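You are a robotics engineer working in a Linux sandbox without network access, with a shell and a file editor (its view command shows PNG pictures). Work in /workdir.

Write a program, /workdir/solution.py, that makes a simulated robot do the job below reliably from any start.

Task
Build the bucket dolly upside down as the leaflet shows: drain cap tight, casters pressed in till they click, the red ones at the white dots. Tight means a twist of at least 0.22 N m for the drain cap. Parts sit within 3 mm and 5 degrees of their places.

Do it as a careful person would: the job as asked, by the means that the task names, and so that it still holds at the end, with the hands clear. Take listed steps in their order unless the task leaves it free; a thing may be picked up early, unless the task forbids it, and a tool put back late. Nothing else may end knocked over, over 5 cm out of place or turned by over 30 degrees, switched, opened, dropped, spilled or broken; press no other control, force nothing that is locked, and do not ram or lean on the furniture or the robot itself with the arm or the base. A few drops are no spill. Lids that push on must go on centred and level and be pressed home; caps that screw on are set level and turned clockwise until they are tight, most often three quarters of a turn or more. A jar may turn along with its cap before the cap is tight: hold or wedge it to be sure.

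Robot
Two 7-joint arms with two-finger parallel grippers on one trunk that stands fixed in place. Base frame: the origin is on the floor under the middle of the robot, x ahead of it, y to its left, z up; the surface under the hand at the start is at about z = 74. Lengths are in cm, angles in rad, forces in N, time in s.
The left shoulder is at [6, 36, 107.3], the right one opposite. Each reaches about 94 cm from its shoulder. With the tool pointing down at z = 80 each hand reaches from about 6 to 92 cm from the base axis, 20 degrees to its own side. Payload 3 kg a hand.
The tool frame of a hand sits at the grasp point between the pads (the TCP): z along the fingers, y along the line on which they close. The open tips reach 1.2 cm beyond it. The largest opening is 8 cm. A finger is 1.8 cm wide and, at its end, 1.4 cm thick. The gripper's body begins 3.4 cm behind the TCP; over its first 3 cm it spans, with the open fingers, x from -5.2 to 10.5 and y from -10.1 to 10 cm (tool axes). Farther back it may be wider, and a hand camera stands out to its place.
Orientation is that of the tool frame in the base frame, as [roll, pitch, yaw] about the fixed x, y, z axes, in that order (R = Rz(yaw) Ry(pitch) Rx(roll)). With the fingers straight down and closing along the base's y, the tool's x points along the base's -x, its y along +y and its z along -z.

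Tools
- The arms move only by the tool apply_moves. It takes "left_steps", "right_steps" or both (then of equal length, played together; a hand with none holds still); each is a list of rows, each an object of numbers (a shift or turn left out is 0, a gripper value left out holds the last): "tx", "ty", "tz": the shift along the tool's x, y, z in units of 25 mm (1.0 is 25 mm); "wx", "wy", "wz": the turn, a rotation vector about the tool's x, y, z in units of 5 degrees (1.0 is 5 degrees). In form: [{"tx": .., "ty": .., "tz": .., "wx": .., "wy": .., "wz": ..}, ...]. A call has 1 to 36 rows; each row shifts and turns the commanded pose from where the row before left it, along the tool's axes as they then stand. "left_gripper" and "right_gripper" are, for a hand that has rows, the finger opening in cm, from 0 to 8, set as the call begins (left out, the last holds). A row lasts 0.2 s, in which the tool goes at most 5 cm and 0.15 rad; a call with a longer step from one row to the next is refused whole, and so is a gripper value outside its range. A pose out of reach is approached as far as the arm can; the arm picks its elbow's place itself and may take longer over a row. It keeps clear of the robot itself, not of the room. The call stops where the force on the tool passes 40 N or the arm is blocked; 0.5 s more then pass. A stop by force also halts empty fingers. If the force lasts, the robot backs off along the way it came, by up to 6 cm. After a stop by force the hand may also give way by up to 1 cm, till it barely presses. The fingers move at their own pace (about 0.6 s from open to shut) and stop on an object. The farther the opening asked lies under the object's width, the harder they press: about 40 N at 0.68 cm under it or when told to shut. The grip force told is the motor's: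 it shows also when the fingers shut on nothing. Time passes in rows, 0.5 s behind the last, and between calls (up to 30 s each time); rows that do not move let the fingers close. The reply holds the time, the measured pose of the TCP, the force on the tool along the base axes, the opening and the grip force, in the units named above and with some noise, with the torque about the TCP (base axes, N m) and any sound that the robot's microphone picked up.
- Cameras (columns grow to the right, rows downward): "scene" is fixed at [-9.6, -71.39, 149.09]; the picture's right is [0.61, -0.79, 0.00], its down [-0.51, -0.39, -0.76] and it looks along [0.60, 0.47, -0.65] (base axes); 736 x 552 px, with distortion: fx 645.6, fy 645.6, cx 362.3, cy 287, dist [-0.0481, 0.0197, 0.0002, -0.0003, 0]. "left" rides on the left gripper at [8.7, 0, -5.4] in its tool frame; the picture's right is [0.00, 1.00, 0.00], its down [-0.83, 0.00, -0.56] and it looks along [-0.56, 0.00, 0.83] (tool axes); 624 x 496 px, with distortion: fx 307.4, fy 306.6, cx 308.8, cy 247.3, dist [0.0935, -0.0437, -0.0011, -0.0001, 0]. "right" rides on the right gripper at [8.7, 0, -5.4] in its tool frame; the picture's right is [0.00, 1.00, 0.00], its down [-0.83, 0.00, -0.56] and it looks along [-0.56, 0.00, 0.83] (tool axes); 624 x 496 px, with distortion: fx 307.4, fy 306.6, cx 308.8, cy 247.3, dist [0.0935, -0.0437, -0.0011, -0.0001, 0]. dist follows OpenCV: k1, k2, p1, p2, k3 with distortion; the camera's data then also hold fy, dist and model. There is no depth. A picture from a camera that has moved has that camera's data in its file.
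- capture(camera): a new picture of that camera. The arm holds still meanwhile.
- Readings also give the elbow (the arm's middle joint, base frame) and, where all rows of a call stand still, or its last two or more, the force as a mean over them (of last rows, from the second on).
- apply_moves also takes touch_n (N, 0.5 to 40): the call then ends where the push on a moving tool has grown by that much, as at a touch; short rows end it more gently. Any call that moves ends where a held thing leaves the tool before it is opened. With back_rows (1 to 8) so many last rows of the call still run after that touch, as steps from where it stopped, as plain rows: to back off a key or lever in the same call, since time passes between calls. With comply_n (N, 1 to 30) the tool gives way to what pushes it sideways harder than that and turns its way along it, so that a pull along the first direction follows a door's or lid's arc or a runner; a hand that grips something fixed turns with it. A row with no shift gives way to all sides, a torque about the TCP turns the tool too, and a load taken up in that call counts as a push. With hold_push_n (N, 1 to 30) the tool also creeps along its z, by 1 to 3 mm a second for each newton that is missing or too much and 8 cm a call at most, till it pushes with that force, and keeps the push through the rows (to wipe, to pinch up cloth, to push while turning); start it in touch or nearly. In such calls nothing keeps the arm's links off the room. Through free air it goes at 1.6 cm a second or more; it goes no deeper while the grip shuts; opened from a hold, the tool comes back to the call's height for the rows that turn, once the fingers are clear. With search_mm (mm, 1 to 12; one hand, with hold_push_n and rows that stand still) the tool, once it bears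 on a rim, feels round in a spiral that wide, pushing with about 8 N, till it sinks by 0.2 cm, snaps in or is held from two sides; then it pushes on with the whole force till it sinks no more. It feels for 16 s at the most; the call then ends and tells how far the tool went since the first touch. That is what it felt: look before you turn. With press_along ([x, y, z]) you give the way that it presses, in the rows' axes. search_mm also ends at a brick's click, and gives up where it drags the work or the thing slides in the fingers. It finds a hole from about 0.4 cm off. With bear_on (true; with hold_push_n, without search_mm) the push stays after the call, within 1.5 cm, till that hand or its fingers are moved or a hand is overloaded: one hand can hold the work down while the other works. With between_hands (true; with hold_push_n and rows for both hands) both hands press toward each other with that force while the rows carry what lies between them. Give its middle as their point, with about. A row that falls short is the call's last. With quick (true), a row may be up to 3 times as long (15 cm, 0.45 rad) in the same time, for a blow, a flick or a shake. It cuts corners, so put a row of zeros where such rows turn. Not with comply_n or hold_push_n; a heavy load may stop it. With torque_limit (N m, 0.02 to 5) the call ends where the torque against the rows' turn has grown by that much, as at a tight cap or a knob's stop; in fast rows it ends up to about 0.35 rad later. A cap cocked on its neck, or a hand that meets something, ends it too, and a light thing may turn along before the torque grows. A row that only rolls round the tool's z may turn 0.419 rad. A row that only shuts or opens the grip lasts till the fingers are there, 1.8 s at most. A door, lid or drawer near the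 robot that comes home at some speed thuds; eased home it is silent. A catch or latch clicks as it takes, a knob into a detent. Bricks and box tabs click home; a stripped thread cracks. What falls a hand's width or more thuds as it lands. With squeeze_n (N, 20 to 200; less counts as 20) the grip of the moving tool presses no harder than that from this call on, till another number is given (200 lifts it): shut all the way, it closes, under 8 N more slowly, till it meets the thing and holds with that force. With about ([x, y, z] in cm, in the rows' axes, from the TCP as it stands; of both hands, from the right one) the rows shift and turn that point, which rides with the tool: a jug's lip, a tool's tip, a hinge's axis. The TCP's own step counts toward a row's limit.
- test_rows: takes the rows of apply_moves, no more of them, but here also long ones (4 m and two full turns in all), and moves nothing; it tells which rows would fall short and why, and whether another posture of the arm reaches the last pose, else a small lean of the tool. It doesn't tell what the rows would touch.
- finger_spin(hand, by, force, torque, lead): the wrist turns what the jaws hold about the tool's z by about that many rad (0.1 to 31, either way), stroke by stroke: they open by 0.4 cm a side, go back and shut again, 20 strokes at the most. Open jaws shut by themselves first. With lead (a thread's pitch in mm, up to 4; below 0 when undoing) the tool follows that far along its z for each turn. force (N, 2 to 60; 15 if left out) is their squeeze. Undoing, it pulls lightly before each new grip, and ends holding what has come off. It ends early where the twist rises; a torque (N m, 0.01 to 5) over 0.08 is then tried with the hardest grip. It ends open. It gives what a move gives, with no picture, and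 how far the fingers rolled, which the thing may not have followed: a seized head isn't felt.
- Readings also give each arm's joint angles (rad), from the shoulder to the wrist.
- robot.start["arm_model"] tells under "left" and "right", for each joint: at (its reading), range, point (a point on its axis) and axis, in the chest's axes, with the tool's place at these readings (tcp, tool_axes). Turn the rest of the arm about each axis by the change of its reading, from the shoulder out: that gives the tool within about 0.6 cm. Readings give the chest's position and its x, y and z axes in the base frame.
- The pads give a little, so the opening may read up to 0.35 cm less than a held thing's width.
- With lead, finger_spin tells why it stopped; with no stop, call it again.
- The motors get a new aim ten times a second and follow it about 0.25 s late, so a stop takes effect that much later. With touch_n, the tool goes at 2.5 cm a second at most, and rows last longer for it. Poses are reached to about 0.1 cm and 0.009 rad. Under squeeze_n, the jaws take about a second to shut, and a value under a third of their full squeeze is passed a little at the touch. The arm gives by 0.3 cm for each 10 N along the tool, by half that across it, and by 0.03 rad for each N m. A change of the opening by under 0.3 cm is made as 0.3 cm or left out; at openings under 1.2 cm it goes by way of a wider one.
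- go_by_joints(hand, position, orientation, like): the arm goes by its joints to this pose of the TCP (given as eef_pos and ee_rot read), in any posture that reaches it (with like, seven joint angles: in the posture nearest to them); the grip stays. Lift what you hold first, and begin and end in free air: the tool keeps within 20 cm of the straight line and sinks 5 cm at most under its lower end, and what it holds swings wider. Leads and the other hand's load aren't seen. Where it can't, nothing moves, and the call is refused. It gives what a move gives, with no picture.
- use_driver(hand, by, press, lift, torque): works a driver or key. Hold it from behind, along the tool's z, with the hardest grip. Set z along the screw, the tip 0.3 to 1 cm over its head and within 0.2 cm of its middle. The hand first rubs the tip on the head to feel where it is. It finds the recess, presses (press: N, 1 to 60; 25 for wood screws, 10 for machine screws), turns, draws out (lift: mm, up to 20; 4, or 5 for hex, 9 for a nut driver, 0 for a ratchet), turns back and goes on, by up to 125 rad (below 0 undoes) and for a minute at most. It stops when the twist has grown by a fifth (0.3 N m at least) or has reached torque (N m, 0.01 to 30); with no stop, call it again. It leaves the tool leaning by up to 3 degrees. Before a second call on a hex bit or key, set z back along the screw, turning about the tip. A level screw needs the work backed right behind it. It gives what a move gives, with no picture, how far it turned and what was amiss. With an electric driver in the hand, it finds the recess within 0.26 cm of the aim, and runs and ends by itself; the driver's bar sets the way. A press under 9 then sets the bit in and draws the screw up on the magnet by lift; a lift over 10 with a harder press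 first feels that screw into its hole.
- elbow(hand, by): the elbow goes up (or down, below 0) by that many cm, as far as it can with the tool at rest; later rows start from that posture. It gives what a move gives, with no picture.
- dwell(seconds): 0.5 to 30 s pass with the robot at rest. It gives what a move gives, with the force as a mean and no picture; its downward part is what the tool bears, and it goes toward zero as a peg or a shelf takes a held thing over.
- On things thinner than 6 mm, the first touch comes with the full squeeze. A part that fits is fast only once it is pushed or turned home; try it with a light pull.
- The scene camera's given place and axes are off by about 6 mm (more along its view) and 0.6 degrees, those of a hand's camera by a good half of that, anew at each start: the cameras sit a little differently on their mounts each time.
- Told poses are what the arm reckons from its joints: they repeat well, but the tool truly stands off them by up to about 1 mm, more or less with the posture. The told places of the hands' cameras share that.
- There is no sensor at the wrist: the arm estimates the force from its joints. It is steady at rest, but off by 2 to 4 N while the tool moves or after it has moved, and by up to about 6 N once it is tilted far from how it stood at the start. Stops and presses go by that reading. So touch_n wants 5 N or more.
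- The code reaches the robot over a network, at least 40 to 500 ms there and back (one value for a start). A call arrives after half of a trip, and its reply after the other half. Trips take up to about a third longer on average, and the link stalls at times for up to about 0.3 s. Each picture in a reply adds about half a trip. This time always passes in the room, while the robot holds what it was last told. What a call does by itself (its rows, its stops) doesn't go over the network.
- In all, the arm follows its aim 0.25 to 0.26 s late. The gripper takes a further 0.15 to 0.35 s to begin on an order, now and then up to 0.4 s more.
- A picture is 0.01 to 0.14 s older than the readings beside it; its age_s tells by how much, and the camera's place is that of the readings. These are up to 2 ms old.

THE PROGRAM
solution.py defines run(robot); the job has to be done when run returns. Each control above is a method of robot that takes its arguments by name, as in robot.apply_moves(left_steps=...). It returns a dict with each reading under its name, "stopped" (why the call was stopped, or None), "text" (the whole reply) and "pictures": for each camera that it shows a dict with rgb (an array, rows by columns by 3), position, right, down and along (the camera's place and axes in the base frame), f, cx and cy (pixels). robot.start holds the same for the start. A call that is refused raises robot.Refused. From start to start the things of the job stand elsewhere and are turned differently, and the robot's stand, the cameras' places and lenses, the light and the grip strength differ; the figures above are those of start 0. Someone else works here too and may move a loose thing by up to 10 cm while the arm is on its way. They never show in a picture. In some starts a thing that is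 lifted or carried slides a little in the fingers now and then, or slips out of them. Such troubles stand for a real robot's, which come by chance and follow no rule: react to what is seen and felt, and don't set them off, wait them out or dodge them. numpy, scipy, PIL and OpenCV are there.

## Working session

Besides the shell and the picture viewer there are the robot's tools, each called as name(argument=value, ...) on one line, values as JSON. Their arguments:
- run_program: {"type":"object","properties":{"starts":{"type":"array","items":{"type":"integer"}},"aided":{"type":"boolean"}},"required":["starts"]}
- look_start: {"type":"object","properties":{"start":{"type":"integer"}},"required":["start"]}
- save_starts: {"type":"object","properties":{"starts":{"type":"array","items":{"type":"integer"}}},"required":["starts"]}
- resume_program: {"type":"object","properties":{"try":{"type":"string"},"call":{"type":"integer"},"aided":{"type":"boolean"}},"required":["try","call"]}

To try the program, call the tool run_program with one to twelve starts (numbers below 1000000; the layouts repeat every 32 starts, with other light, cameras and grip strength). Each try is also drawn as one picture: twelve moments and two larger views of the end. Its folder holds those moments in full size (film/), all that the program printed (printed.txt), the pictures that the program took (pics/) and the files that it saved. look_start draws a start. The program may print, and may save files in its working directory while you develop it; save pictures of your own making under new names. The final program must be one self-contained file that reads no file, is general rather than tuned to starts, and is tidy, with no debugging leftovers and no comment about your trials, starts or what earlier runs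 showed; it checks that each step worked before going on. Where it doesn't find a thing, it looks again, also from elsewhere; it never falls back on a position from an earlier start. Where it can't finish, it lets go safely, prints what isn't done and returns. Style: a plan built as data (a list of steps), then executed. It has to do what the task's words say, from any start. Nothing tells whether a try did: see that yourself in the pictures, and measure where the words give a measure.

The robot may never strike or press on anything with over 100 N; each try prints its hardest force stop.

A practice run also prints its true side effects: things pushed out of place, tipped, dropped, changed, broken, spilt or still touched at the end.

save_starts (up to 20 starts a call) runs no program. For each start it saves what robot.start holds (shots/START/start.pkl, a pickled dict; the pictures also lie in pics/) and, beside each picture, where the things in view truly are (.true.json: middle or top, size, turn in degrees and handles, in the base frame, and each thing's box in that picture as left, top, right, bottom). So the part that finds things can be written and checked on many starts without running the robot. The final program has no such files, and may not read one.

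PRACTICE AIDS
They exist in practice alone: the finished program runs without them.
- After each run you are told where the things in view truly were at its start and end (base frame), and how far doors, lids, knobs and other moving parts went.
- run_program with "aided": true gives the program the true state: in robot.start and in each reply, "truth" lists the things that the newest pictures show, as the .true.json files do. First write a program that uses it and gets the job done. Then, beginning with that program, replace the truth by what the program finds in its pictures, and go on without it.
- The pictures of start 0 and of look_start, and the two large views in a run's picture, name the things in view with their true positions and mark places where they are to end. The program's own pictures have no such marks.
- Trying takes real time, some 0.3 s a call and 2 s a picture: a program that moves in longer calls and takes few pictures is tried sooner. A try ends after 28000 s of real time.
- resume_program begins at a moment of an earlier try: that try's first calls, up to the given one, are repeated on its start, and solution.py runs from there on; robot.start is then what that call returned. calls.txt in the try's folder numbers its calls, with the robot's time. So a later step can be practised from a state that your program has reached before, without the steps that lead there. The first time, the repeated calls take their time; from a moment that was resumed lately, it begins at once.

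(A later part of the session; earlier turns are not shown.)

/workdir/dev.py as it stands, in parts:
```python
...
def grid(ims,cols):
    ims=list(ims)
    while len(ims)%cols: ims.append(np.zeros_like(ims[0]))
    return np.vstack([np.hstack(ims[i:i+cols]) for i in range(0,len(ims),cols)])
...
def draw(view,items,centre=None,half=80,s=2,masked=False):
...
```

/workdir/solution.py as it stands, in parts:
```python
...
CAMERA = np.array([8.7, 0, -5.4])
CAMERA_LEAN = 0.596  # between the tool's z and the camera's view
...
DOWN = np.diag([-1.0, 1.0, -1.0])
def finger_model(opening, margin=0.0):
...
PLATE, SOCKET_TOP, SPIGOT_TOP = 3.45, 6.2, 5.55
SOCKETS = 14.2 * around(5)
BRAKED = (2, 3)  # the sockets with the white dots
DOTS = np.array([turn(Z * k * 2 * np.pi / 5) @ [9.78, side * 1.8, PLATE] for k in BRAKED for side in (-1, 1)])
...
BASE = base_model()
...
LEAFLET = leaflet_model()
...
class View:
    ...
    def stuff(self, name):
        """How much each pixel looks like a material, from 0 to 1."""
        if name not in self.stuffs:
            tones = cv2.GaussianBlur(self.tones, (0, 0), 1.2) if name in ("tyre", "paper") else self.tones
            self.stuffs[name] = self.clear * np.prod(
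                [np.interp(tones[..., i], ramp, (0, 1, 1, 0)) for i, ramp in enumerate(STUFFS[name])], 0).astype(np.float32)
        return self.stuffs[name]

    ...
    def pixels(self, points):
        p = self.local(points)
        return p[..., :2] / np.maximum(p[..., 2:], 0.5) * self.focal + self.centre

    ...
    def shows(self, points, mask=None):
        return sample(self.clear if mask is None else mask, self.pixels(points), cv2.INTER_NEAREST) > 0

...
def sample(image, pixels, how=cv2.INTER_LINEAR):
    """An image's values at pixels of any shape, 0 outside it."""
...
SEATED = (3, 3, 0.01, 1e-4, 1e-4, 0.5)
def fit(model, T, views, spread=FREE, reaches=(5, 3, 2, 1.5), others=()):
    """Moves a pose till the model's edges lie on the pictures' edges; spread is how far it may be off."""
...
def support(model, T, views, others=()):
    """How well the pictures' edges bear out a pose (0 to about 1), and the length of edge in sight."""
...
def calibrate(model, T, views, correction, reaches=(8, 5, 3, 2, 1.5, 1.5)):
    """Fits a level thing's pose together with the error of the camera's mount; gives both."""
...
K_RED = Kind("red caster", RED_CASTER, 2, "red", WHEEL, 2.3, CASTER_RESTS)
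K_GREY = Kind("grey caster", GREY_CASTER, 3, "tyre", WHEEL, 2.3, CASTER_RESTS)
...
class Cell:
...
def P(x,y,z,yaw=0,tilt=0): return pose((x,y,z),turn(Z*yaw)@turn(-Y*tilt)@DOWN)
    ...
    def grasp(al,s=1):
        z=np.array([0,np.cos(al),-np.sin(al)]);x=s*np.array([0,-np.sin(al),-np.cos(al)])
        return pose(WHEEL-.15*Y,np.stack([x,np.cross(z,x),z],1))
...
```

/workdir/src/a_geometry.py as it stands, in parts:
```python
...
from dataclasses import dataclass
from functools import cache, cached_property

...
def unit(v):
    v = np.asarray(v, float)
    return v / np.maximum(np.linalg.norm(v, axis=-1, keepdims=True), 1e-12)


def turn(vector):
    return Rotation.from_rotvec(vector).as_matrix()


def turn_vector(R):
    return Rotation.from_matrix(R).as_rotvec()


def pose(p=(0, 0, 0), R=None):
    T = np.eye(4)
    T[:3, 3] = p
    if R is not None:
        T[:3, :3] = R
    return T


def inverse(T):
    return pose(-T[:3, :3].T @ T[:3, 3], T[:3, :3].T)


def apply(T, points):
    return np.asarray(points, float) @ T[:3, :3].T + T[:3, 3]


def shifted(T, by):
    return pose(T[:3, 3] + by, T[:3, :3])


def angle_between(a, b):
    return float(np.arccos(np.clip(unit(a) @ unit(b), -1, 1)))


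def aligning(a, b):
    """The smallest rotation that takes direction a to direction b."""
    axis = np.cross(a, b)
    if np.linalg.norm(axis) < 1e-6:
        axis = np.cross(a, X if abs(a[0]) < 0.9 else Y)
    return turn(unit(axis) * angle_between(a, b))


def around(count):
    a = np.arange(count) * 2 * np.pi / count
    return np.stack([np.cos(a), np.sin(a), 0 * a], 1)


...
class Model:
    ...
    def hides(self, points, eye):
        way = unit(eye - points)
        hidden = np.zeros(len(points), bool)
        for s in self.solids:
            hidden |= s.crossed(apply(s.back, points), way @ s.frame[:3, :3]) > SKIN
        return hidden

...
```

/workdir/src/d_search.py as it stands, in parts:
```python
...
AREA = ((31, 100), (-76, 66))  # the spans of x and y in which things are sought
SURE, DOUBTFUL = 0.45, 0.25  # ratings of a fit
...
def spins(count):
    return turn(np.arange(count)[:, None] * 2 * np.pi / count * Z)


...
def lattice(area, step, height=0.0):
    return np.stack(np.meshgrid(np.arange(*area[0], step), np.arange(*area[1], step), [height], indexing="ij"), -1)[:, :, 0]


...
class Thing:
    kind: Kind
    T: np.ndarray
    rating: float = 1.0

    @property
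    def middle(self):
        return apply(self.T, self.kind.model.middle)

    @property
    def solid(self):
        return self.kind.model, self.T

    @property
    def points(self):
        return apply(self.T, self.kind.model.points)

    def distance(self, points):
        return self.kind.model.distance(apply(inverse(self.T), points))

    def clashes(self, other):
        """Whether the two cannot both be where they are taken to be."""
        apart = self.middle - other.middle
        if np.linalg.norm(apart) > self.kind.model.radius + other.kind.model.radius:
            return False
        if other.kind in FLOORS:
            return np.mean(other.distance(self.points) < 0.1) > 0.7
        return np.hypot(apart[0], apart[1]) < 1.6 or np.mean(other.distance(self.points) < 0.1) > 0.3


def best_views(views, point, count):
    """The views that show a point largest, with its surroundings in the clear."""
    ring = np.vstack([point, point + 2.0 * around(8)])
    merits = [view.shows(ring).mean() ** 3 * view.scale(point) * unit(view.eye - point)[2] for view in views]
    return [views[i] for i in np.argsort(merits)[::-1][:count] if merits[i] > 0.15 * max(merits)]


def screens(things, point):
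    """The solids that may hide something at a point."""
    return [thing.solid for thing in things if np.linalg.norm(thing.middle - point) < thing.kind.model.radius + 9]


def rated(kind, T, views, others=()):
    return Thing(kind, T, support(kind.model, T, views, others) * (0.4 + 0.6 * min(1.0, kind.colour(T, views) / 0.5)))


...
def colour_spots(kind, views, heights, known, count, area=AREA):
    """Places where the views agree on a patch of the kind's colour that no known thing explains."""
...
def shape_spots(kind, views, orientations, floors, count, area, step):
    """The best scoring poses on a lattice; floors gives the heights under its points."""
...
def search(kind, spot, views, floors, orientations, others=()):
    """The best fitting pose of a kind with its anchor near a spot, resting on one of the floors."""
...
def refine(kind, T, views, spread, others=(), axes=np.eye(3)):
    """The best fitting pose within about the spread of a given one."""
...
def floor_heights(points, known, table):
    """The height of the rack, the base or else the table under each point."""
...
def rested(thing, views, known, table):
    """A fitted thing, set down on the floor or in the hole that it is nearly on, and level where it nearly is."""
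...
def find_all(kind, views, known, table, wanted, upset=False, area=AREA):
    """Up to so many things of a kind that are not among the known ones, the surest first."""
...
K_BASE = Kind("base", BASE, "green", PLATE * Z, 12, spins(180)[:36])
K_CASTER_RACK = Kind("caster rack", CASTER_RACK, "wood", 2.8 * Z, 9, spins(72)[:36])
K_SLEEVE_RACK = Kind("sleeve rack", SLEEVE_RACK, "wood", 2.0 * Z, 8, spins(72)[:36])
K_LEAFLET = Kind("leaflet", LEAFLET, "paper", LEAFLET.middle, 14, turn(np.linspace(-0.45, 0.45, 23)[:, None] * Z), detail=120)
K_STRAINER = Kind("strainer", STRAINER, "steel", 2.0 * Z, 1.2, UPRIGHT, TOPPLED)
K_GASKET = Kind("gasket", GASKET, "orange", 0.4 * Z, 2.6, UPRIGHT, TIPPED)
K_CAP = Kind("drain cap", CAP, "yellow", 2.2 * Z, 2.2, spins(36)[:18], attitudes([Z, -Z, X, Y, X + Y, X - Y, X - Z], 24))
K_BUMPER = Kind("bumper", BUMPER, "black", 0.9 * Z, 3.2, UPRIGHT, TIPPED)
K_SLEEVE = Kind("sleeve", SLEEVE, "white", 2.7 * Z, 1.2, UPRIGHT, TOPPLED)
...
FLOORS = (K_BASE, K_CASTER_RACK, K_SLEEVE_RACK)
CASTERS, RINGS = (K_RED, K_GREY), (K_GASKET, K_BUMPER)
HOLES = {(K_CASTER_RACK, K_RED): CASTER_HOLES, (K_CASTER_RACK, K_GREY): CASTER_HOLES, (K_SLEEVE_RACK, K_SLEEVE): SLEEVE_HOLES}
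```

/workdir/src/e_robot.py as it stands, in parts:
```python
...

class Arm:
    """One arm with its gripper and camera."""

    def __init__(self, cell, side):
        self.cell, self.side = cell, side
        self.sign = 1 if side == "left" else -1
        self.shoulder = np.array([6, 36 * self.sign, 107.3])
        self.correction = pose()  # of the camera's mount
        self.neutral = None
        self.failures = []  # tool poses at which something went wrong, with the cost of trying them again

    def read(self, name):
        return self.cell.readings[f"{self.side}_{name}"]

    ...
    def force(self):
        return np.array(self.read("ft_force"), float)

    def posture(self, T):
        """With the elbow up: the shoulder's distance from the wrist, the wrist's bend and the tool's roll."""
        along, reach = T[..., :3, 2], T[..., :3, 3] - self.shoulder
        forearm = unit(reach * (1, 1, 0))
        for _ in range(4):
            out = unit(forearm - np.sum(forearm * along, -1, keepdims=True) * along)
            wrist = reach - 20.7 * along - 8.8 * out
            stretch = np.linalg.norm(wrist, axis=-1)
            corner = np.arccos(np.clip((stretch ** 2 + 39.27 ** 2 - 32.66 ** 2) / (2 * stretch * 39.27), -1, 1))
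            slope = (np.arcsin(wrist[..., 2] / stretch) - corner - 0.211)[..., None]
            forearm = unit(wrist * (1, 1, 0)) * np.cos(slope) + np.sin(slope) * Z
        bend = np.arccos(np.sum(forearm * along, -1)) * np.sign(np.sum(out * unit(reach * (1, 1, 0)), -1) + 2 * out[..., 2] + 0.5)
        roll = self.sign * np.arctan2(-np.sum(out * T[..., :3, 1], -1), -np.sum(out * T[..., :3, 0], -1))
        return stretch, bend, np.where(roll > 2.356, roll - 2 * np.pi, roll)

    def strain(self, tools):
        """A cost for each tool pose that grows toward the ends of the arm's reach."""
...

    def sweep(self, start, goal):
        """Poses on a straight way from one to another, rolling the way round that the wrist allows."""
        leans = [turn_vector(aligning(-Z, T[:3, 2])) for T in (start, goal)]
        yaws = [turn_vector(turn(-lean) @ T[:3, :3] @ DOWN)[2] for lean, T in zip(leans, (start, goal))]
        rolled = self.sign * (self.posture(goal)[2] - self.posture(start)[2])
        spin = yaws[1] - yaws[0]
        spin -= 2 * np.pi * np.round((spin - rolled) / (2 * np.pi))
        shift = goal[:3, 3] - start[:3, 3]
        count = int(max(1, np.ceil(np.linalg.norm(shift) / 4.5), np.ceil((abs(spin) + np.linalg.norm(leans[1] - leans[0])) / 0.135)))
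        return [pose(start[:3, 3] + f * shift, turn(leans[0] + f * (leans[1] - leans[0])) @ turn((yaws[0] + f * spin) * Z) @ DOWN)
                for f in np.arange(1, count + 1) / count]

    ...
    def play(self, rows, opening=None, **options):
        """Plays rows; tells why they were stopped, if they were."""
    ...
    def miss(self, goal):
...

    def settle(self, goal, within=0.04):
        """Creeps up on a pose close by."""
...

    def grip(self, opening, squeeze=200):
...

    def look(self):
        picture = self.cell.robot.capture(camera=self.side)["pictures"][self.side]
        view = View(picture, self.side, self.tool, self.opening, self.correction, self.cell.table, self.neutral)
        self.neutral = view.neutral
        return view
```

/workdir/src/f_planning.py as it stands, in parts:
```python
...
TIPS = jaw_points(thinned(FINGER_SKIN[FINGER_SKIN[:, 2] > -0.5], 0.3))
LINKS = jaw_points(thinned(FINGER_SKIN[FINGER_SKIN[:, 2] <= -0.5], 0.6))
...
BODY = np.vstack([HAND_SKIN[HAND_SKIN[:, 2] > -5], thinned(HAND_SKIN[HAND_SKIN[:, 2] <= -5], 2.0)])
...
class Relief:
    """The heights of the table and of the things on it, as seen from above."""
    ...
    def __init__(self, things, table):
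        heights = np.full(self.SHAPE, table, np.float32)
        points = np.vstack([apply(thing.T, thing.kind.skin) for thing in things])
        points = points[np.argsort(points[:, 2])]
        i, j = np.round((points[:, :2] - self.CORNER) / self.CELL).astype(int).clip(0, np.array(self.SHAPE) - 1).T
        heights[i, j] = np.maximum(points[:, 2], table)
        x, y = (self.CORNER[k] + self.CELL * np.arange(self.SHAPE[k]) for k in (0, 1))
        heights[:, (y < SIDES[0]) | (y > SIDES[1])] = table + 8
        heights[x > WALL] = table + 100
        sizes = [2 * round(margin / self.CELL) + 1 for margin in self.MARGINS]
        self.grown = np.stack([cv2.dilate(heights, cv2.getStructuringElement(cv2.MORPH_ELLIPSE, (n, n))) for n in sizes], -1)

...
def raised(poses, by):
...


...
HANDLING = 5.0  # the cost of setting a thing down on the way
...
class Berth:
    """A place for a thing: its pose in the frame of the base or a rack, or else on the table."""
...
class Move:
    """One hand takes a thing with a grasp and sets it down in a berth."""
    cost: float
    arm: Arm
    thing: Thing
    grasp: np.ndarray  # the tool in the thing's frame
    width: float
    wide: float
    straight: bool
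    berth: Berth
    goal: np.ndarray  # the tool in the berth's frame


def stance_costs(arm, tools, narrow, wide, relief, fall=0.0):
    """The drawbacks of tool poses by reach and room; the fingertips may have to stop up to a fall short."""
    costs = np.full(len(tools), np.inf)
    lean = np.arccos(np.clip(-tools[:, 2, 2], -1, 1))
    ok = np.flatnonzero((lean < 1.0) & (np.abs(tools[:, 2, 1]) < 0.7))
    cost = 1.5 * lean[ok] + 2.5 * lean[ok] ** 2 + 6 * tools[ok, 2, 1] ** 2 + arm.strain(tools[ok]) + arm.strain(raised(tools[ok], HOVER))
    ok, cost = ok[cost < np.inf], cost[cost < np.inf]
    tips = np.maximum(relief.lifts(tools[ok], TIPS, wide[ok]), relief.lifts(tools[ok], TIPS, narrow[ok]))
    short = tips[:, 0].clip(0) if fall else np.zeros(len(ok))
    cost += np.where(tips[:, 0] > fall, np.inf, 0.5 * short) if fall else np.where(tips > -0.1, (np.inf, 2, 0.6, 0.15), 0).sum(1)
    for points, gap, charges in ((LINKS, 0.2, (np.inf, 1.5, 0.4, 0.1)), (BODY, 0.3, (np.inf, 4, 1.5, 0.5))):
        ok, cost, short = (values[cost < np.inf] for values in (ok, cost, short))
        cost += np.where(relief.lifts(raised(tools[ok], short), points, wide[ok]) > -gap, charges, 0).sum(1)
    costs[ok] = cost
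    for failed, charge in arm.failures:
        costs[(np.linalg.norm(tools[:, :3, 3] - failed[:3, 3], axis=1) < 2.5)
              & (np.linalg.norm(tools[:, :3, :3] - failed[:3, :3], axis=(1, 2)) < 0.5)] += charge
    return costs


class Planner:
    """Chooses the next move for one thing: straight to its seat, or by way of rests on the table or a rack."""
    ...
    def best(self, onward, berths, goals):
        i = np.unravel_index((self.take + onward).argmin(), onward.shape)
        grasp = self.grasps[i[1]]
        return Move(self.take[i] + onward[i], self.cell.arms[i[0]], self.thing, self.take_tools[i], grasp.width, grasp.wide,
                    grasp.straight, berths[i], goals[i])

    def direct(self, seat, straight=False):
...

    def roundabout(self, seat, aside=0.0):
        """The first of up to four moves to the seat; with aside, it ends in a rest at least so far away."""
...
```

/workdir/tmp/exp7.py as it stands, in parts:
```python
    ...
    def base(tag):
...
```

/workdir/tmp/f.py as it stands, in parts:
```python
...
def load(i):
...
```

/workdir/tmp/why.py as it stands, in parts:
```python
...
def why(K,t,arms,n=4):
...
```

```bash
cd /workdir && export OMP_NUM_THREADS=1 && cat > tmp/g.py <<'E'
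import sys; sys.path.insert(0,'.'); sys.path.insert(0,'tmp')
from why import *
arms=[Arm(None,'left'),Arm(None,'right')]
ims=[]
for i,c,kind in ((0,(62,9),K_GREY),(2,None,K_RED),(10,None,K_GREY),(1,None,K_GREY)):
    V,TT,K=load(i)
    t=min(K[4:],key=lambda k:np.linalg.norm(k.middle[:2]-c)) if c else min([k for k in K if k.kind is kind],key=lambda k:k.rating)
    why([k for k in K if k is t or k in K[:4] or k.kind in CASTERS],t,arms,3)
    print(t.rating,[(x['name'],x['centre'],x['yaw'],x['tilt']) for x in TT if np.linalg.norm(np.array(x['centre'][:2])-t.middle[:2])<5])
    for v in (best_views(V,t.middle,3)*3)[:3]: ims.append(draw(v,[t.solid],t.middle,60,2.5))
cv2.imwrite('tmp/a.png',grid([ims[3*k+j] for j in range(3) for k in range(4)],4))
E
python3 tmp/g.py
```

```text
grey caster [61.9  9.4 75.5] up [-0. -1. -0.]
   lean 13 w 7.1/7.8 tcpz 2.9 tip -0.5 link -2.2 body -1.3 strain 0.3 [49.38  0.16  2.27]
   lean 13 w 7.2/7.9 tcpz 2.6 tip -0.2 link -1.9 body -1.1 strain 0.3 [49.7   0.16  2.28]
   lean 13 w 7.2/7.9 tcpz 2.6 tip -0.2 link -1.9 body -0.8 strain inf [49.7   0.16 -0.86]
0.48262473885974483 []
red caster [71.1 31.5 78.9] up [-0.74 -0.04  0.67]
   lean 3 w 2.0/2.7 tcpz 8.5 tip -4.4 link -6.0 body -2.1 strain 4.5 [54.8   0.59  1.88]
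   lean 3 w 2.0/3.3 tcpz 8.5 tip -4.3 link -6.0 body -2.1 strain 0.2 [54.8   0.59 -1.26]
   lean 3 w 2.0/2.7 tcpz 8.5 tip -4.4 link -6.0 body -2.1 strain 0.2 [54.8   0.59 -1.26]
0.3743858740614031 [('braked caster', [70.6, 33.4, 78.3], -73.0, 5)]
grey caster [55.9 27.  78.7] up [-0.32  0.23  0.92]
   lean 13 w 3.0/3.7 tcpz 6.9 tip -2.1 link -3.8 body -4.6 strain 0.2 [46.73  0.68  0.66]
   lean 13 w 3.0/4.3 tcpz 6.9 tip -2.1 link -3.8 body -4.6 strain 0.2 [46.73  0.68  0.66]
   lean 13 w 2.9/3.6 tcpz 7.9 tip -3.2 link -4.9 body -2.0 strain 0.2 [46.77  0.7  -2.49]
0.32557119516640187 [('plain caster', [56.0, 26.7, 78.3], -4.0, 8)]
grey caster [63.9 28.5 79.6] up [-0.65  0.05  0.76]
   lean 5 w 3.0/4.3 tcpz 7.2 tip -2.9 link -4.5 body -1.5 strain 0.2 [50.91  0.63 -1.24]
   lean 5 w 3.0/3.7 tcpz 7.2 tip -2.9 link -4.5 body -1.5 strain 0.2 [50.91  0.63 -1.24]
   lean 5 w 2.9/3.6 tcpz 8.5 tip -4.2 link -5.8 body -2.8 strain 4.5 [50.83  0.66  1.9 ]
0.27941008377420784 []
```

View /workdir/tmp/a.png

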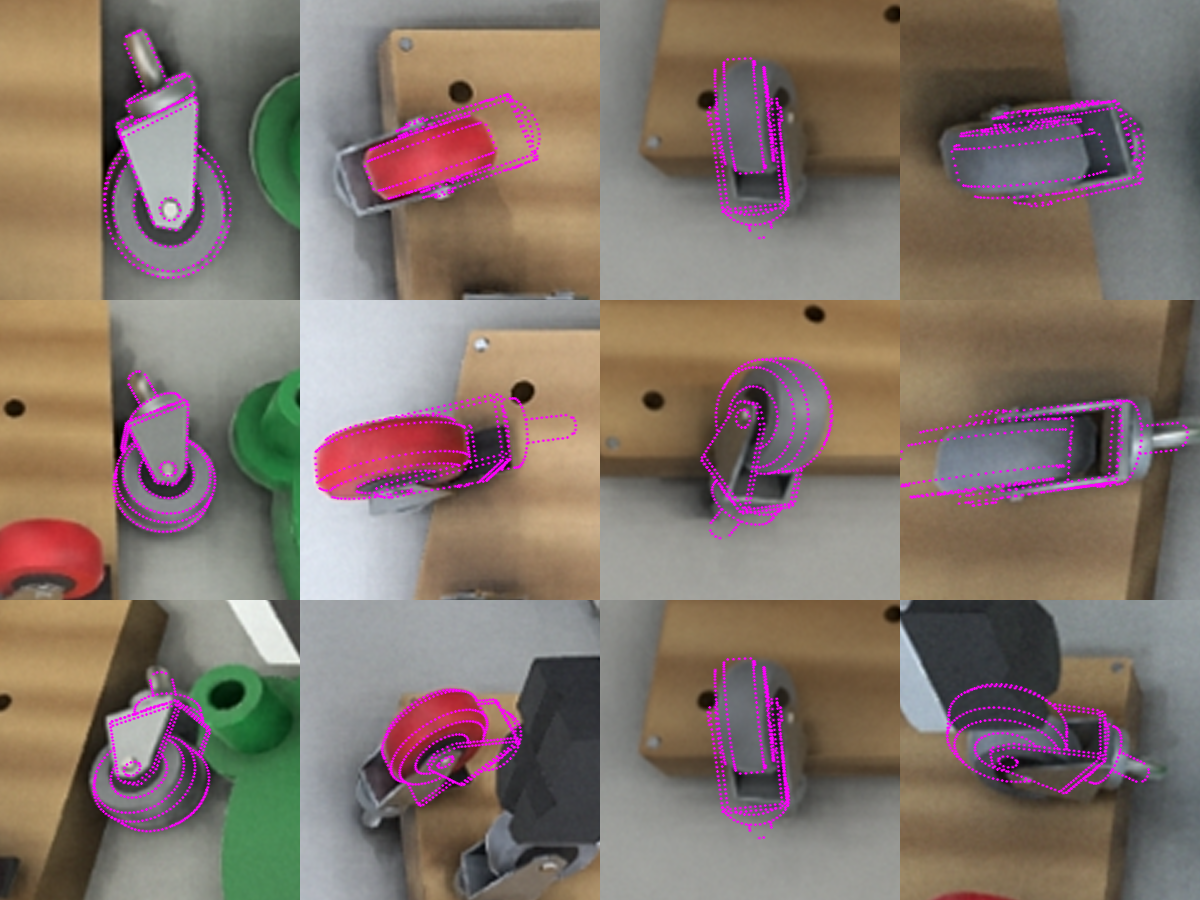

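```bash
cd /workdir && ls runs; ls runs/011_start0 runs/011_start0/pics | head -30; sed -n 1,12p runs/011_start0/calls.txt | cut -c1-200; grep -c . runs/011_start0/calls.txt; cat runs/011_start0/pics/$(ls runs/011_start0/pics | grep json | head -1) | head -c 900; echo; cat runs/010_start0/log.txt | cut -c1-330 | tail -22; python3 - <<'E'
import pickle
S=pickle.load(open('runs/011_start0/shots.pkl','rb'))
print(S[0]['read'].keys()); print(S[0]['read']['text']); print(S[0]['pic'].keys()); print(S[0]['truth'][:2])
E
```

```text
003_start0
004_start0
005_start0
005_start1
005_start10
005_start11
005_start2
005_start3
005_start4
005_start5
005_start6
005_start7
005_start8
005_start9
006_start0
007_start0
008_start0
009_start0
010_start0
011_start0
012_start0
013_start0
014_start0
runs/011_start0:
calls.txt
film
film.png
log.txt
pics
printed.txt
shots.pkl
solution.py

runs/011_start0/pics:
000_left.json
000_left.png
000_right.json
000_right.png
000_scene.json
000_scene.png
017_right.json
017_right.png
022_right.json
022_right.png
025_right.json
025_right.png
035_right.json
035_right.png
038_right.json
038_right.png
040_right.json
040_right.png
043_right.json
1 3.0 s apply_moves
2 6.2 s apply_moves
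3 8.1 s apply_moves
4 10.1 s apply_moves
5 13.1 s apply_moves
6 13.9 s apply_moves
7 14.8 s apply_moves
8 15.6 s apply_moves
9 16.5 s apply_moves
10 17.6 s apply_moves
11 21.7 s apply_moves
12 23.0 s apply_moves
93
{"position": [59.63, 5.38, 110.56], "right": [0.0011, 1.0, -0.0007], "down": [0.8275, -0.0006, 0.5615], "along": [0.5615, -0.0012, -0.8275], "f": 307.4, "cx": 308.8, "cy": 247.3, "fy": 306.6, "dist": [0.0935, -0.0437, -0.0011, -0.0001, 0], "model": "radial", "age_s": 0.04}
cin: p[62.37, 0.62, 85.38] r[  0.07  -0.07 -90.22] F[0.6, 1.3, 1.8] M[-0.02, 0.16, 0.07] w2.76 g40.1 stopped in row 22 (left hand): F changed by as much as was asked; cp now lies on the row's line, as far along as the tool got
cpush8: p[62.37, 0.62, 85.38] r[  0.16   0.02 -90.22] F[-0.5, 2.4, 7.6] M[-0.02, 0.25, 0.12] w2.76 g40.1 
cpush15: p[62.4, 0.62, 85.37] r[  0.02   0.16 -90.22] F[-1.5, 2.7, 14.4] M[0.09, 0.25, 0.13] w2.76 g40.2 
cpush22: p[62.47, 0.55, 85.34] r[  0.02   0.16 -90.1 ] F[-4.6, 4.2, 20.9] M[0.17, 0.39, 0.17] w2.76 g40.2 
cpush30: p[62.52, 0.37, 85.28] r[ -0.11  -0.07 -90.22] F[-4.5, 2.5, 28.5] M[0.1, 0.46, 0.13] w2.76 g40.2 
c: p[62.52, 0.37, 85.28] r[ -0.11  -0.07 -90.22] F[-4.5, 2.5, 28.5] M[0.1, 0.46, 0.13] w2.76 g40.2  None
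pull: p[62.53, 0.37, 85.29] r[  0.07  -0.52 -90.33] F[0.8, -0.6, 19.9] M[-0.2, 0.17, 0.12] w2.76 g39.8 
pull: p[62.55, 0.38, 85.29] r[ -0.06  -0.39 -90.27] F[0.0, -0.8, 15.1] M[-0.28, 0.18, 0.11] w2.76 g40.2 
pull: p[62.47, 0.45, 85.3] r[ -0.02  -0.34 -90.27] F[2.4, -0.4, 8.3] M[-0.25, 0.07, 0.08] w2.76 g40.0 
pull: p[62.41, 0.58, 85.31] r[ -0.15  -0.12 -90.27] F[2.5, -1.0, 1.9] M[-0.18, 0.07, 0.08] w2.76 g40.2 
cin: p[46.48, -4.34, 85.58] r[ -0.02  -0.16 -90.1 ] F[0.5, -0.2, 3.0] M[0.22, 0.18, 0.04] w2.76 g40.6 stopped in row 20 (left hand): F changed by as much as was asked; cp now lies on the row's line, as far along as the tool got
cpush8: p[46.48, -4.34, 85.56] r[ -0.06  -0.21 -90.1 ] F[-0.5, 0.9, 7.0] M[0.19, 0.22, 0.05] w2.76 g40.1 
cpush15: p[46.48, -4.34, 85.39] r[  0.3  -0.3 -90.1] F[-4.0, 3.2, 13.6] M[0.29, -0.03, 0.09] w2.76 g39.6 
cpush22: p[46.49, -4.39, 85.33] r[  0.25   0.11 -89.99] F[-5.1, 4.4, 20.2] M[0.41, 0.14, 0.14] w2.76 g40.0 
cpush30: p[46.59, -4.49, 85.29] r[ -0.29  -0.61 -90.1 ] F[-3.8, 4.1, 26.9] M[0.01, 0.35, 0.13] w2.76 g40.1 heard: snap
c: p[46.59, -4.49, 85.29] r[ -0.29  -0.61 -90.1 ] F[-3.8, 4.1, 26.9] M[0.01, 0.35, 0.13] w2.76 g40.1 heard: snap None
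pull: p[46.59, -4.46, 85.31] r[ -0.51  -0.84 -90.1 ] F[-2.2, 1.3, 20.9] M[0.05, 0.13, 0.03] w2.76 g40.2 
pull: p[46.59, -4.46, 85.31] r[ -0.51  -0.84 -90.1 ] F[0.0, -0.9, 12.3] M[-0.1, 0.07, 0.09] w2.76 g39.4 
pull: p[46.59, -4.39, 85.32] r[ -0.29  -0.61 -89.99] F[2.3, -2.5, 4.1] M[-0.22, 0.14, 0.06] w2.76 g40.2 
pull: p[46.52, -4.32, 85.33] r[ -0.15  -0.3  -89.99] F[1.3, -1.1, -3.5] M[-0.21, 0.17, 0.12] w2.76 g39.8 
c: p[46.55, -4.35, 94.97] r[ -0.16  -0.02 -90.1 ] F[1.4, 0.3, -0.2] M[0.02, 0.31, -0.07] w6.01 g0.1  [ 58.06 -11.27  73.96] [ 0.    0.   -0.68]
c: p[46.55, -4.35, 94.97] r[ -0.16  -0.02 -90.1 ] F[1.4, 0.3, -0.2] M[0.02, 0.31, -0.07] w6.01 g0.1  None
dict_keys(['stopped', 'text', 'time', 'left_eef_pos', 'left_ee_rot', 'left_ft_force', 'left_moment', 'left_gripper_width', 'left_grip_force', 'left_joint angles', 'left_elbow', 'right_eef_pos', 'right_ee_rot', 'right_ft_force', 'right_moment', 'right_gripper_width', 'right_grip_force', 'right_joint angles', 'right_elbow', "right joints allow a turn about the tool's z of", 'chest position', 'chest axes', 'truth'])
time: 24.1
left_eef_pos: [55.05, 34.93, 99.93]
left_ee_rot: [3.141, 0.0, 3.142]
left_ft_force: [0.7, 1.3, 0.8]
left_moment: [0.0, 0.12, 0.2]
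left_gripper_width: 8.0
left_grip_force: 0.2
left_joint angles: [0.063, -0.079, -0.042, 2.36, -0.003, 0.86, 0.024]
left_elbow: [11.8, 36.0, 139.4]
right_eef_pos: [57.96, -11.0, 88.0]
right_ee_rot: [3.142, 0.0, 3.141]
right_ft_force: [-0.7, -1.1, 1.3]
right_moment: [0.23, -0.11, -0.07]
right_gripper_width: 4.03
right_grip_force: 0.0
right_joint angles: [0.18, 0.372, 0.271, 2.122, -0.157, 0.665, 0.557]
right_elbow: [24.2, -30.49, 133.89]
right joints allow a turn about the tool's z of: [2.269, -4.712]
chest position: [0.04, 0.01, 107.3]
chest axes: [[1.0, 0.0, -0.0003], [0.0, 1.0, 0.0], [0.0003, 0.0, 1.0]]
dict_keys(['position', 'right', 'down', 'along', 'f', 'cx', 'cy', 'fy', 'dist', 'model', 'age_s', 'rgb'])
[{'name': 'rubber bumper', 'centre': [64.4, -59.9, 74.8], 'size': [5.4, 5.4, 1.6], 'yaw': 141.0, 'tilt': 0, 'foot_top_z': [74.0, 75.6]}, {'name': 'caster sleeve', 'centre': [63.2, -42.7, 75.5], 'size': [2.5, 2.4, 3.0], 'yaw': 51.0, 'tilt': 0, 'foot_top_z': [74.0, 77.0]}]
```

```bash
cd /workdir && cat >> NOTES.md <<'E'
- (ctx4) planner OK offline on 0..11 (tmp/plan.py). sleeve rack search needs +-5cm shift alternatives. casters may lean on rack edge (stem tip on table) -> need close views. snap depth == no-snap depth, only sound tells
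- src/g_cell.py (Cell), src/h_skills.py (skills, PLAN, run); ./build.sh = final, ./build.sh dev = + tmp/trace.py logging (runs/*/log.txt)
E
python3 - <<'E'
s=open('src/e_robot.py').read()
s=s.replace('''        self.failures = []  # tool poses at which something went wrong, with the cost of trying them again
''','''        self.failures = []  # tool poses at which something went wrong, with the cost of trying them again
        self.load, self.inside = None, None  # the thing in the hand, and its pose in the tool's frame
''')
s=s.replace('''    def posture(self, T):''','''    @property
    def held(self):
        """The pose of the load."""
        return self.tool @ self.inside

    def posture(self, T):''')
s=s.replace("np.ceil(np.linalg.norm(shift) / 4.5), np.ceil((abs","np.ceil(np.linalg.norm(shift) / step), np.ceil((abs").replace("def sweep(self, start, goal):","def sweep(self, start, goal, step=4.5):")
s=s.replace('''        picture = self.cell.robot.capture(camera=self.side)["pictures"][self.side]''','''        picture = self.cell.call("capture", camera=self.side)["pictures"][self.side]''')
s=s.replace('''class Arm:''','''class Mishap(Exception):
    """Something did not go as planned."""


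class Arm:''')
open('src/e_robot.py','w').write(s)
s=open('src/d_search.py').read()
s=s.replace('''    rating: float = 1.0

''','''    rating: float = 1.0
    berth: object = None  # its place in the base, once it is set in
    home: bool = False  # mounted for good

''')
s=s.replace('''CASTERS, RINGS = (K_RED, K_GREY), (K_GASKET, K_BUMPER)
''','''CASTERS, RINGS = (K_RED, K_GREY), (K_GASKET, K_BUMPER)
ROUND = RINGS + (K_STRAINER, K_SLEEVE)
''')
open('src/d_search.py','w').write(s)
s=open('src/f_planning.py').read()
s=s.replace("points = np.vstack([apply(thing.T, thing.kind.skin) for thing in things])","points = np.vstack([table * Z] + [apply(thing.T, thing.kind.skin) for thing in things])")
s=s.replace('''        self.grown = np.stack(''','''        self.things = list(things)
        self.grown = np.stack(''')
open('src/f_planning.py','w').write(s)
E
cat > src/g_cell.py <<'E'


# ------------------------------------------------------------------ the work place

TABLE = 74.0
STOCK = {K_BUMPER: 5, K_GASKET: 1, K_CAP: 1, K_RED: 2, K_SLEEVE: 5, K_STRAINER: 1, K_GREY: 3}  # the plainest first
SIGHT = pose(CAMERA, turn(-CAMERA_LEAN * Y) @ turn(np.pi / 2 * Z))  # the camera in the tool's frame
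STATIONS = {"left": ((42, 45), (66, 42), (66, 12), (42, 15)), "right": ((42, -20), (66, -20), (66, -52), (42, -52))}
SURVEY_HEIGHT = 37
PARKED = np.array([20, 58, 112])
CONFIRMED = 0.36  # the least rating of a thing seen from close by


def despun(kind, T, before):
    """A pose of a round thing, turned about its axis to lie nearest to an earlier one."""
    return pose(T[:3, 3], aligning(before[:3, 2], T[:3, 2]) @ before[:3, :3]) if kind in ROUND else T


def displacement(kind, a, b):
    return float(np.linalg.norm(apply(a, kind.model.points) - apply(b, kind.model.points), axis=1).max())


def surroundings(point, reach):
    return [(max(low, middle - reach), min(high, middle + reach)) for middle, (low, high) in zip(point, AREA)]


class Cell:
    """The robot, what it knows of the table, and how it gets about and looks."""

    def __init__(self, robot):
        self.robot, self.readings, self.table = robot, robot.start, TABLE
        self.arms = [Arm(self, "left"), Arm(self, "right")]
        self.things, self.base = [], None
        self.lost = []  # things as they were last seen
        self.surveys = 0

    def call(self, name, **arguments):
        try:
            self.readings = {**self.readings, **getattr(self.robot, name)(**arguments)}
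        except self.robot.Refused as refusal:
            raise Mishap(f"{name} was refused: {refusal}")
        return self.readings

    @property
    def loose(self):
        return [thing for thing in self.things if thing.kind in STOCK and not thing.home]

    def others(self, thing):
        return [other for other in self.things if other is not thing]

    def missing(self, kind):
        there = self.things + [arm.load for arm in self.arms if arm.load]
        return STOCK.get(kind, 1) - sum(thing.kind is kind for thing in there)

    def free_spots(self, relief, away, apart):
        """Well spread places on the bare table, the handiest first."""
        spots = lattice(((42, 85), (-52, 47)), 2.5, self.table).reshape(-1, 3)
        disc = np.vstack([around(24) * radius for radius in (0, 1.5, 3, 4)])
        bare = relief.lifts(np.array([pose(spot) for spot in spots]), disc)[:, 3] < 0.01
        kept = []
        for spot in sorted(spots[bare & (np.linalg.norm(spots - away, axis=1) > apart)], key=lambda s: abs(s[1]) + 0.3 * s[0]):
            if len(kept) < 10 and all(np.linalg.norm(spot - other) > 9 for other in kept):
                kept.append(spot)
        return kept

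    # -------------------------------------------------------------- getting about

    def clearance(self, arm, tools, opening, floor=0.0):
        """How far these tool poses have to rise for the hand and its load to be well clear, and over a floor."""
        relief = Relief(self.things, self.table)
        parts = [BODY, LINKS, TIPS] + ([apply(arm.inside, arm.load.kind.model.points)] if arm.load else [])
        lifts = np.max([relief.lifts(tools, points, opening)[:, 3] for points in parts], 0) + 1.2
        lowest = (tools[:, 2, :3] @ np.vstack([points[:, :3] for points in parts]).T).min(1) + tools[:, 2, 3]
        return np.maximum(lifts, self.table + floor - lowest)

    def travel(self, arm, goal, opening=None):
        """Goes up, across and down to a pose, no higher than is needed; the other arm makes way."""
        for other in self.arms:
            if other is not arm:
                self.park(other)
        self.go(arm, goal, opening)

    def park(self, arm):
        goal = pose(PARKED * (1, arm.sign, 1), DOWN)
        if arm.miss(goal) > 3:
            self.go(arm, goal)

    def go(self, arm, goal, opening=None):
        for _ in range(2):
            start = arm.tool
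            way = np.array([start] + arm.sweep(start, goal, 2.0))
            far = np.linalg.norm((goal - start)[:2, 3]) > 12
            level = (way[:, 2, 3] + self.clearance(arm, way, max(arm.opening, opening or 0), 7.0 * far)).max()
            first, last = (raised(T, max(0, level - T[2, 3])) for T in (start, goal))
            path = [first] * 2 * (level > start[2, 3]) + arm.sweep(first, last) + [last, goal] * (level > goal[2, 3])
            stopped = arm.move(*path, opening=opening)
            if stopped:
                raise Mishap(f"the {arm.side} hand was stopped on its way: {stopped}")
            if arm.miss(goal) < 0.8 and np.linalg.norm(arm.tool[:3, :3] - goal[:3, :3]) < 0.08:
                return
        arm.failures.append((goal, np.inf))
        raise Mishap(f"the {arm.side} hand does not reach {goal[:3, 3].round()}")

    # -------------------------------------------------------------- looking

    def outlooks(self, arm, tools, points, subject, opening):
        """Tool poses raised clear of everything, and how well the camera would show the points from each."""
        tools = raised(tools, self.clearance(arm, tools, opening).clip(0))
        cameras = tools @ SIGHT
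        eyes = np.repeat(cameras[:, None, :3, 3], len(points), 1)
        p = (points - eyes) @ cameras[:, :3, :3]
        shown = (np.abs(p[..., 0]) < 0.9 * p[..., 2]) & (np.abs(p[..., 1]) < 0.7 * p[..., 2])
        in_hand = [(finger_model(opening, 0.3), pose())] + ([(arm.load.kind.model, arm.inside)] if arm.load else [])
        for model, T in in_hand:
            shown &= ~model.hides(apply(inverse(T) @ SIGHT, p.reshape(-1, 3)), apply(inverse(T), CAMERA)).reshape(shown.shape)
        for model, T in screens(self.others(subject), points.mean(0)):
            flat = apply(inverse(T), np.tile(points, (len(tools), 1)))
            shown &= ~model.hides(flat, apply(inverse(T), eyes.reshape(-1, 3))).reshape(shown.shape)
        sights = eyes[:, 0] - points.mean(0)
        merits = (shown.mean(1) + 0.05) ** 2 * unit(sights)[:, 2].clip(0, 0.8) * 16 / np.linalg.norm(sights, axis=1).clip(16)
        return tools, merits / (1 + arm.strain(tools) + arm.charges(tools))

    def peer(self, arm, tool, points, subject=None, opening=None, count=1):
        """Views of some points from close over a tool pose, with the hand turned as it is there."""
        offsets = np.array([side + height * Z for side in np.vstack([0 * Z, 4 * around(8), 8 * around(8)]) for height in (6, 10)])
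        tools, merits = self.outlooks(arm, np.array([shifted(tool, offset) for offset in offsets]), points, subject, opening or arm.opening)
        merits, views = merits * (1 - 0.012 * np.linalg.norm(offsets[:, :2], axis=1)), []
        for _ in range(count):
            chosen = tools[merits.argmax()]
            self.travel(arm, chosen, opening)
            views.append(arm.look())
            merits = merits * (0.1 + np.linalg.norm((tools - chosen)[:, :2, 3], axis=1).clip(0, 10))
        return views

    def circle(self, point, distance, count, subject=None, arms=None, size=2.0):
        """Views of a place from several sides, with the arm that has the best of them."""
        turns = np.concatenate([spins(12) @ turn(lean * Y) @ DOWN for lean in (0.25, 0, -0.3)])
        tools = np.array([pose(point - R @ apply(SIGHT, distance * Z), R) for R in turns])
        points, choices = point + np.vstack([0 * Z, size * around(8)]), []
        for arm in arms or [arm for arm in self.arms if arm.load] or self.arms:
            raised_tools, merits = self.outlooks(arm, tools, points, subject, arm.opening if arm.load else 8)
            picks, worth = [], 0
            for _ in range(count):
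                picks.append(raised_tools[merits.argmax()])
                worth += merits.max()
                merits = merits * np.linalg.norm(turns[:, :2, 1] - picks[-1][:2, 1], axis=1).clip(0, 1.5)
            choices.append((worth * (1.15 if arm.miss(pose(point)) < 35 else 1), arm, picks))
        _, arm, picks = max(choices, key=lambda choice: choice[0])
        picks.sort(key=lambda T: arm.posture(T)[2])
        if abs(arm.posture(picks[0])[2] - arm.posture(arm.tool)[2]) > abs(arm.posture(picks[-1])[2] - arm.posture(arm.tool)[2]):
            picks.reverse()
        return self.views_from(arm, picks)

    def views_from(self, arm, tools):
        views = []
        for tool in tools:
            if np.isfinite(arm.strain(tool)):
                self.travel(arm, tool, None if arm.load else 8)
                views.append(arm.look())
        return views

    def survey(self):
        """Views of the whole table, from other places each time."""
        shift, yaw = (((0, 0), 0), ((9, 6), 0.5), ((5, -7), -0.5))[self.surveys % 3]
        self.surveys += 1
        R = turn(yaw * Z) @ turn(0.25 * Y) @ DOWN
        return [view for arm in self.arms for view in self.views_from(arm, [
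            pose(np.r_[np.add(station, shift), self.table + SURVEY_HEIGHT] - R @ CAMERA, R) for station in STATIONS[arm.side]])]

    # -------------------------------------------------------------- keeping track of things

    def find_floor(self, kind, views):
        """The base or a rack, wherever it is; None if these views do not show it."""
        known = [thing for thing in self.things if thing.kind is not kind and not thing.berth]
        others, found = [thing.solid for thing in known], []
        for spot in colour_spots(kind, views, [self.table + kind.anchor[2]], [t for t in known if t.kind in FLOORS], 1 + 2 * (kind is not K_BASE)):
            T = search(kind, spot, views, [self.table], kind.usual, others).T
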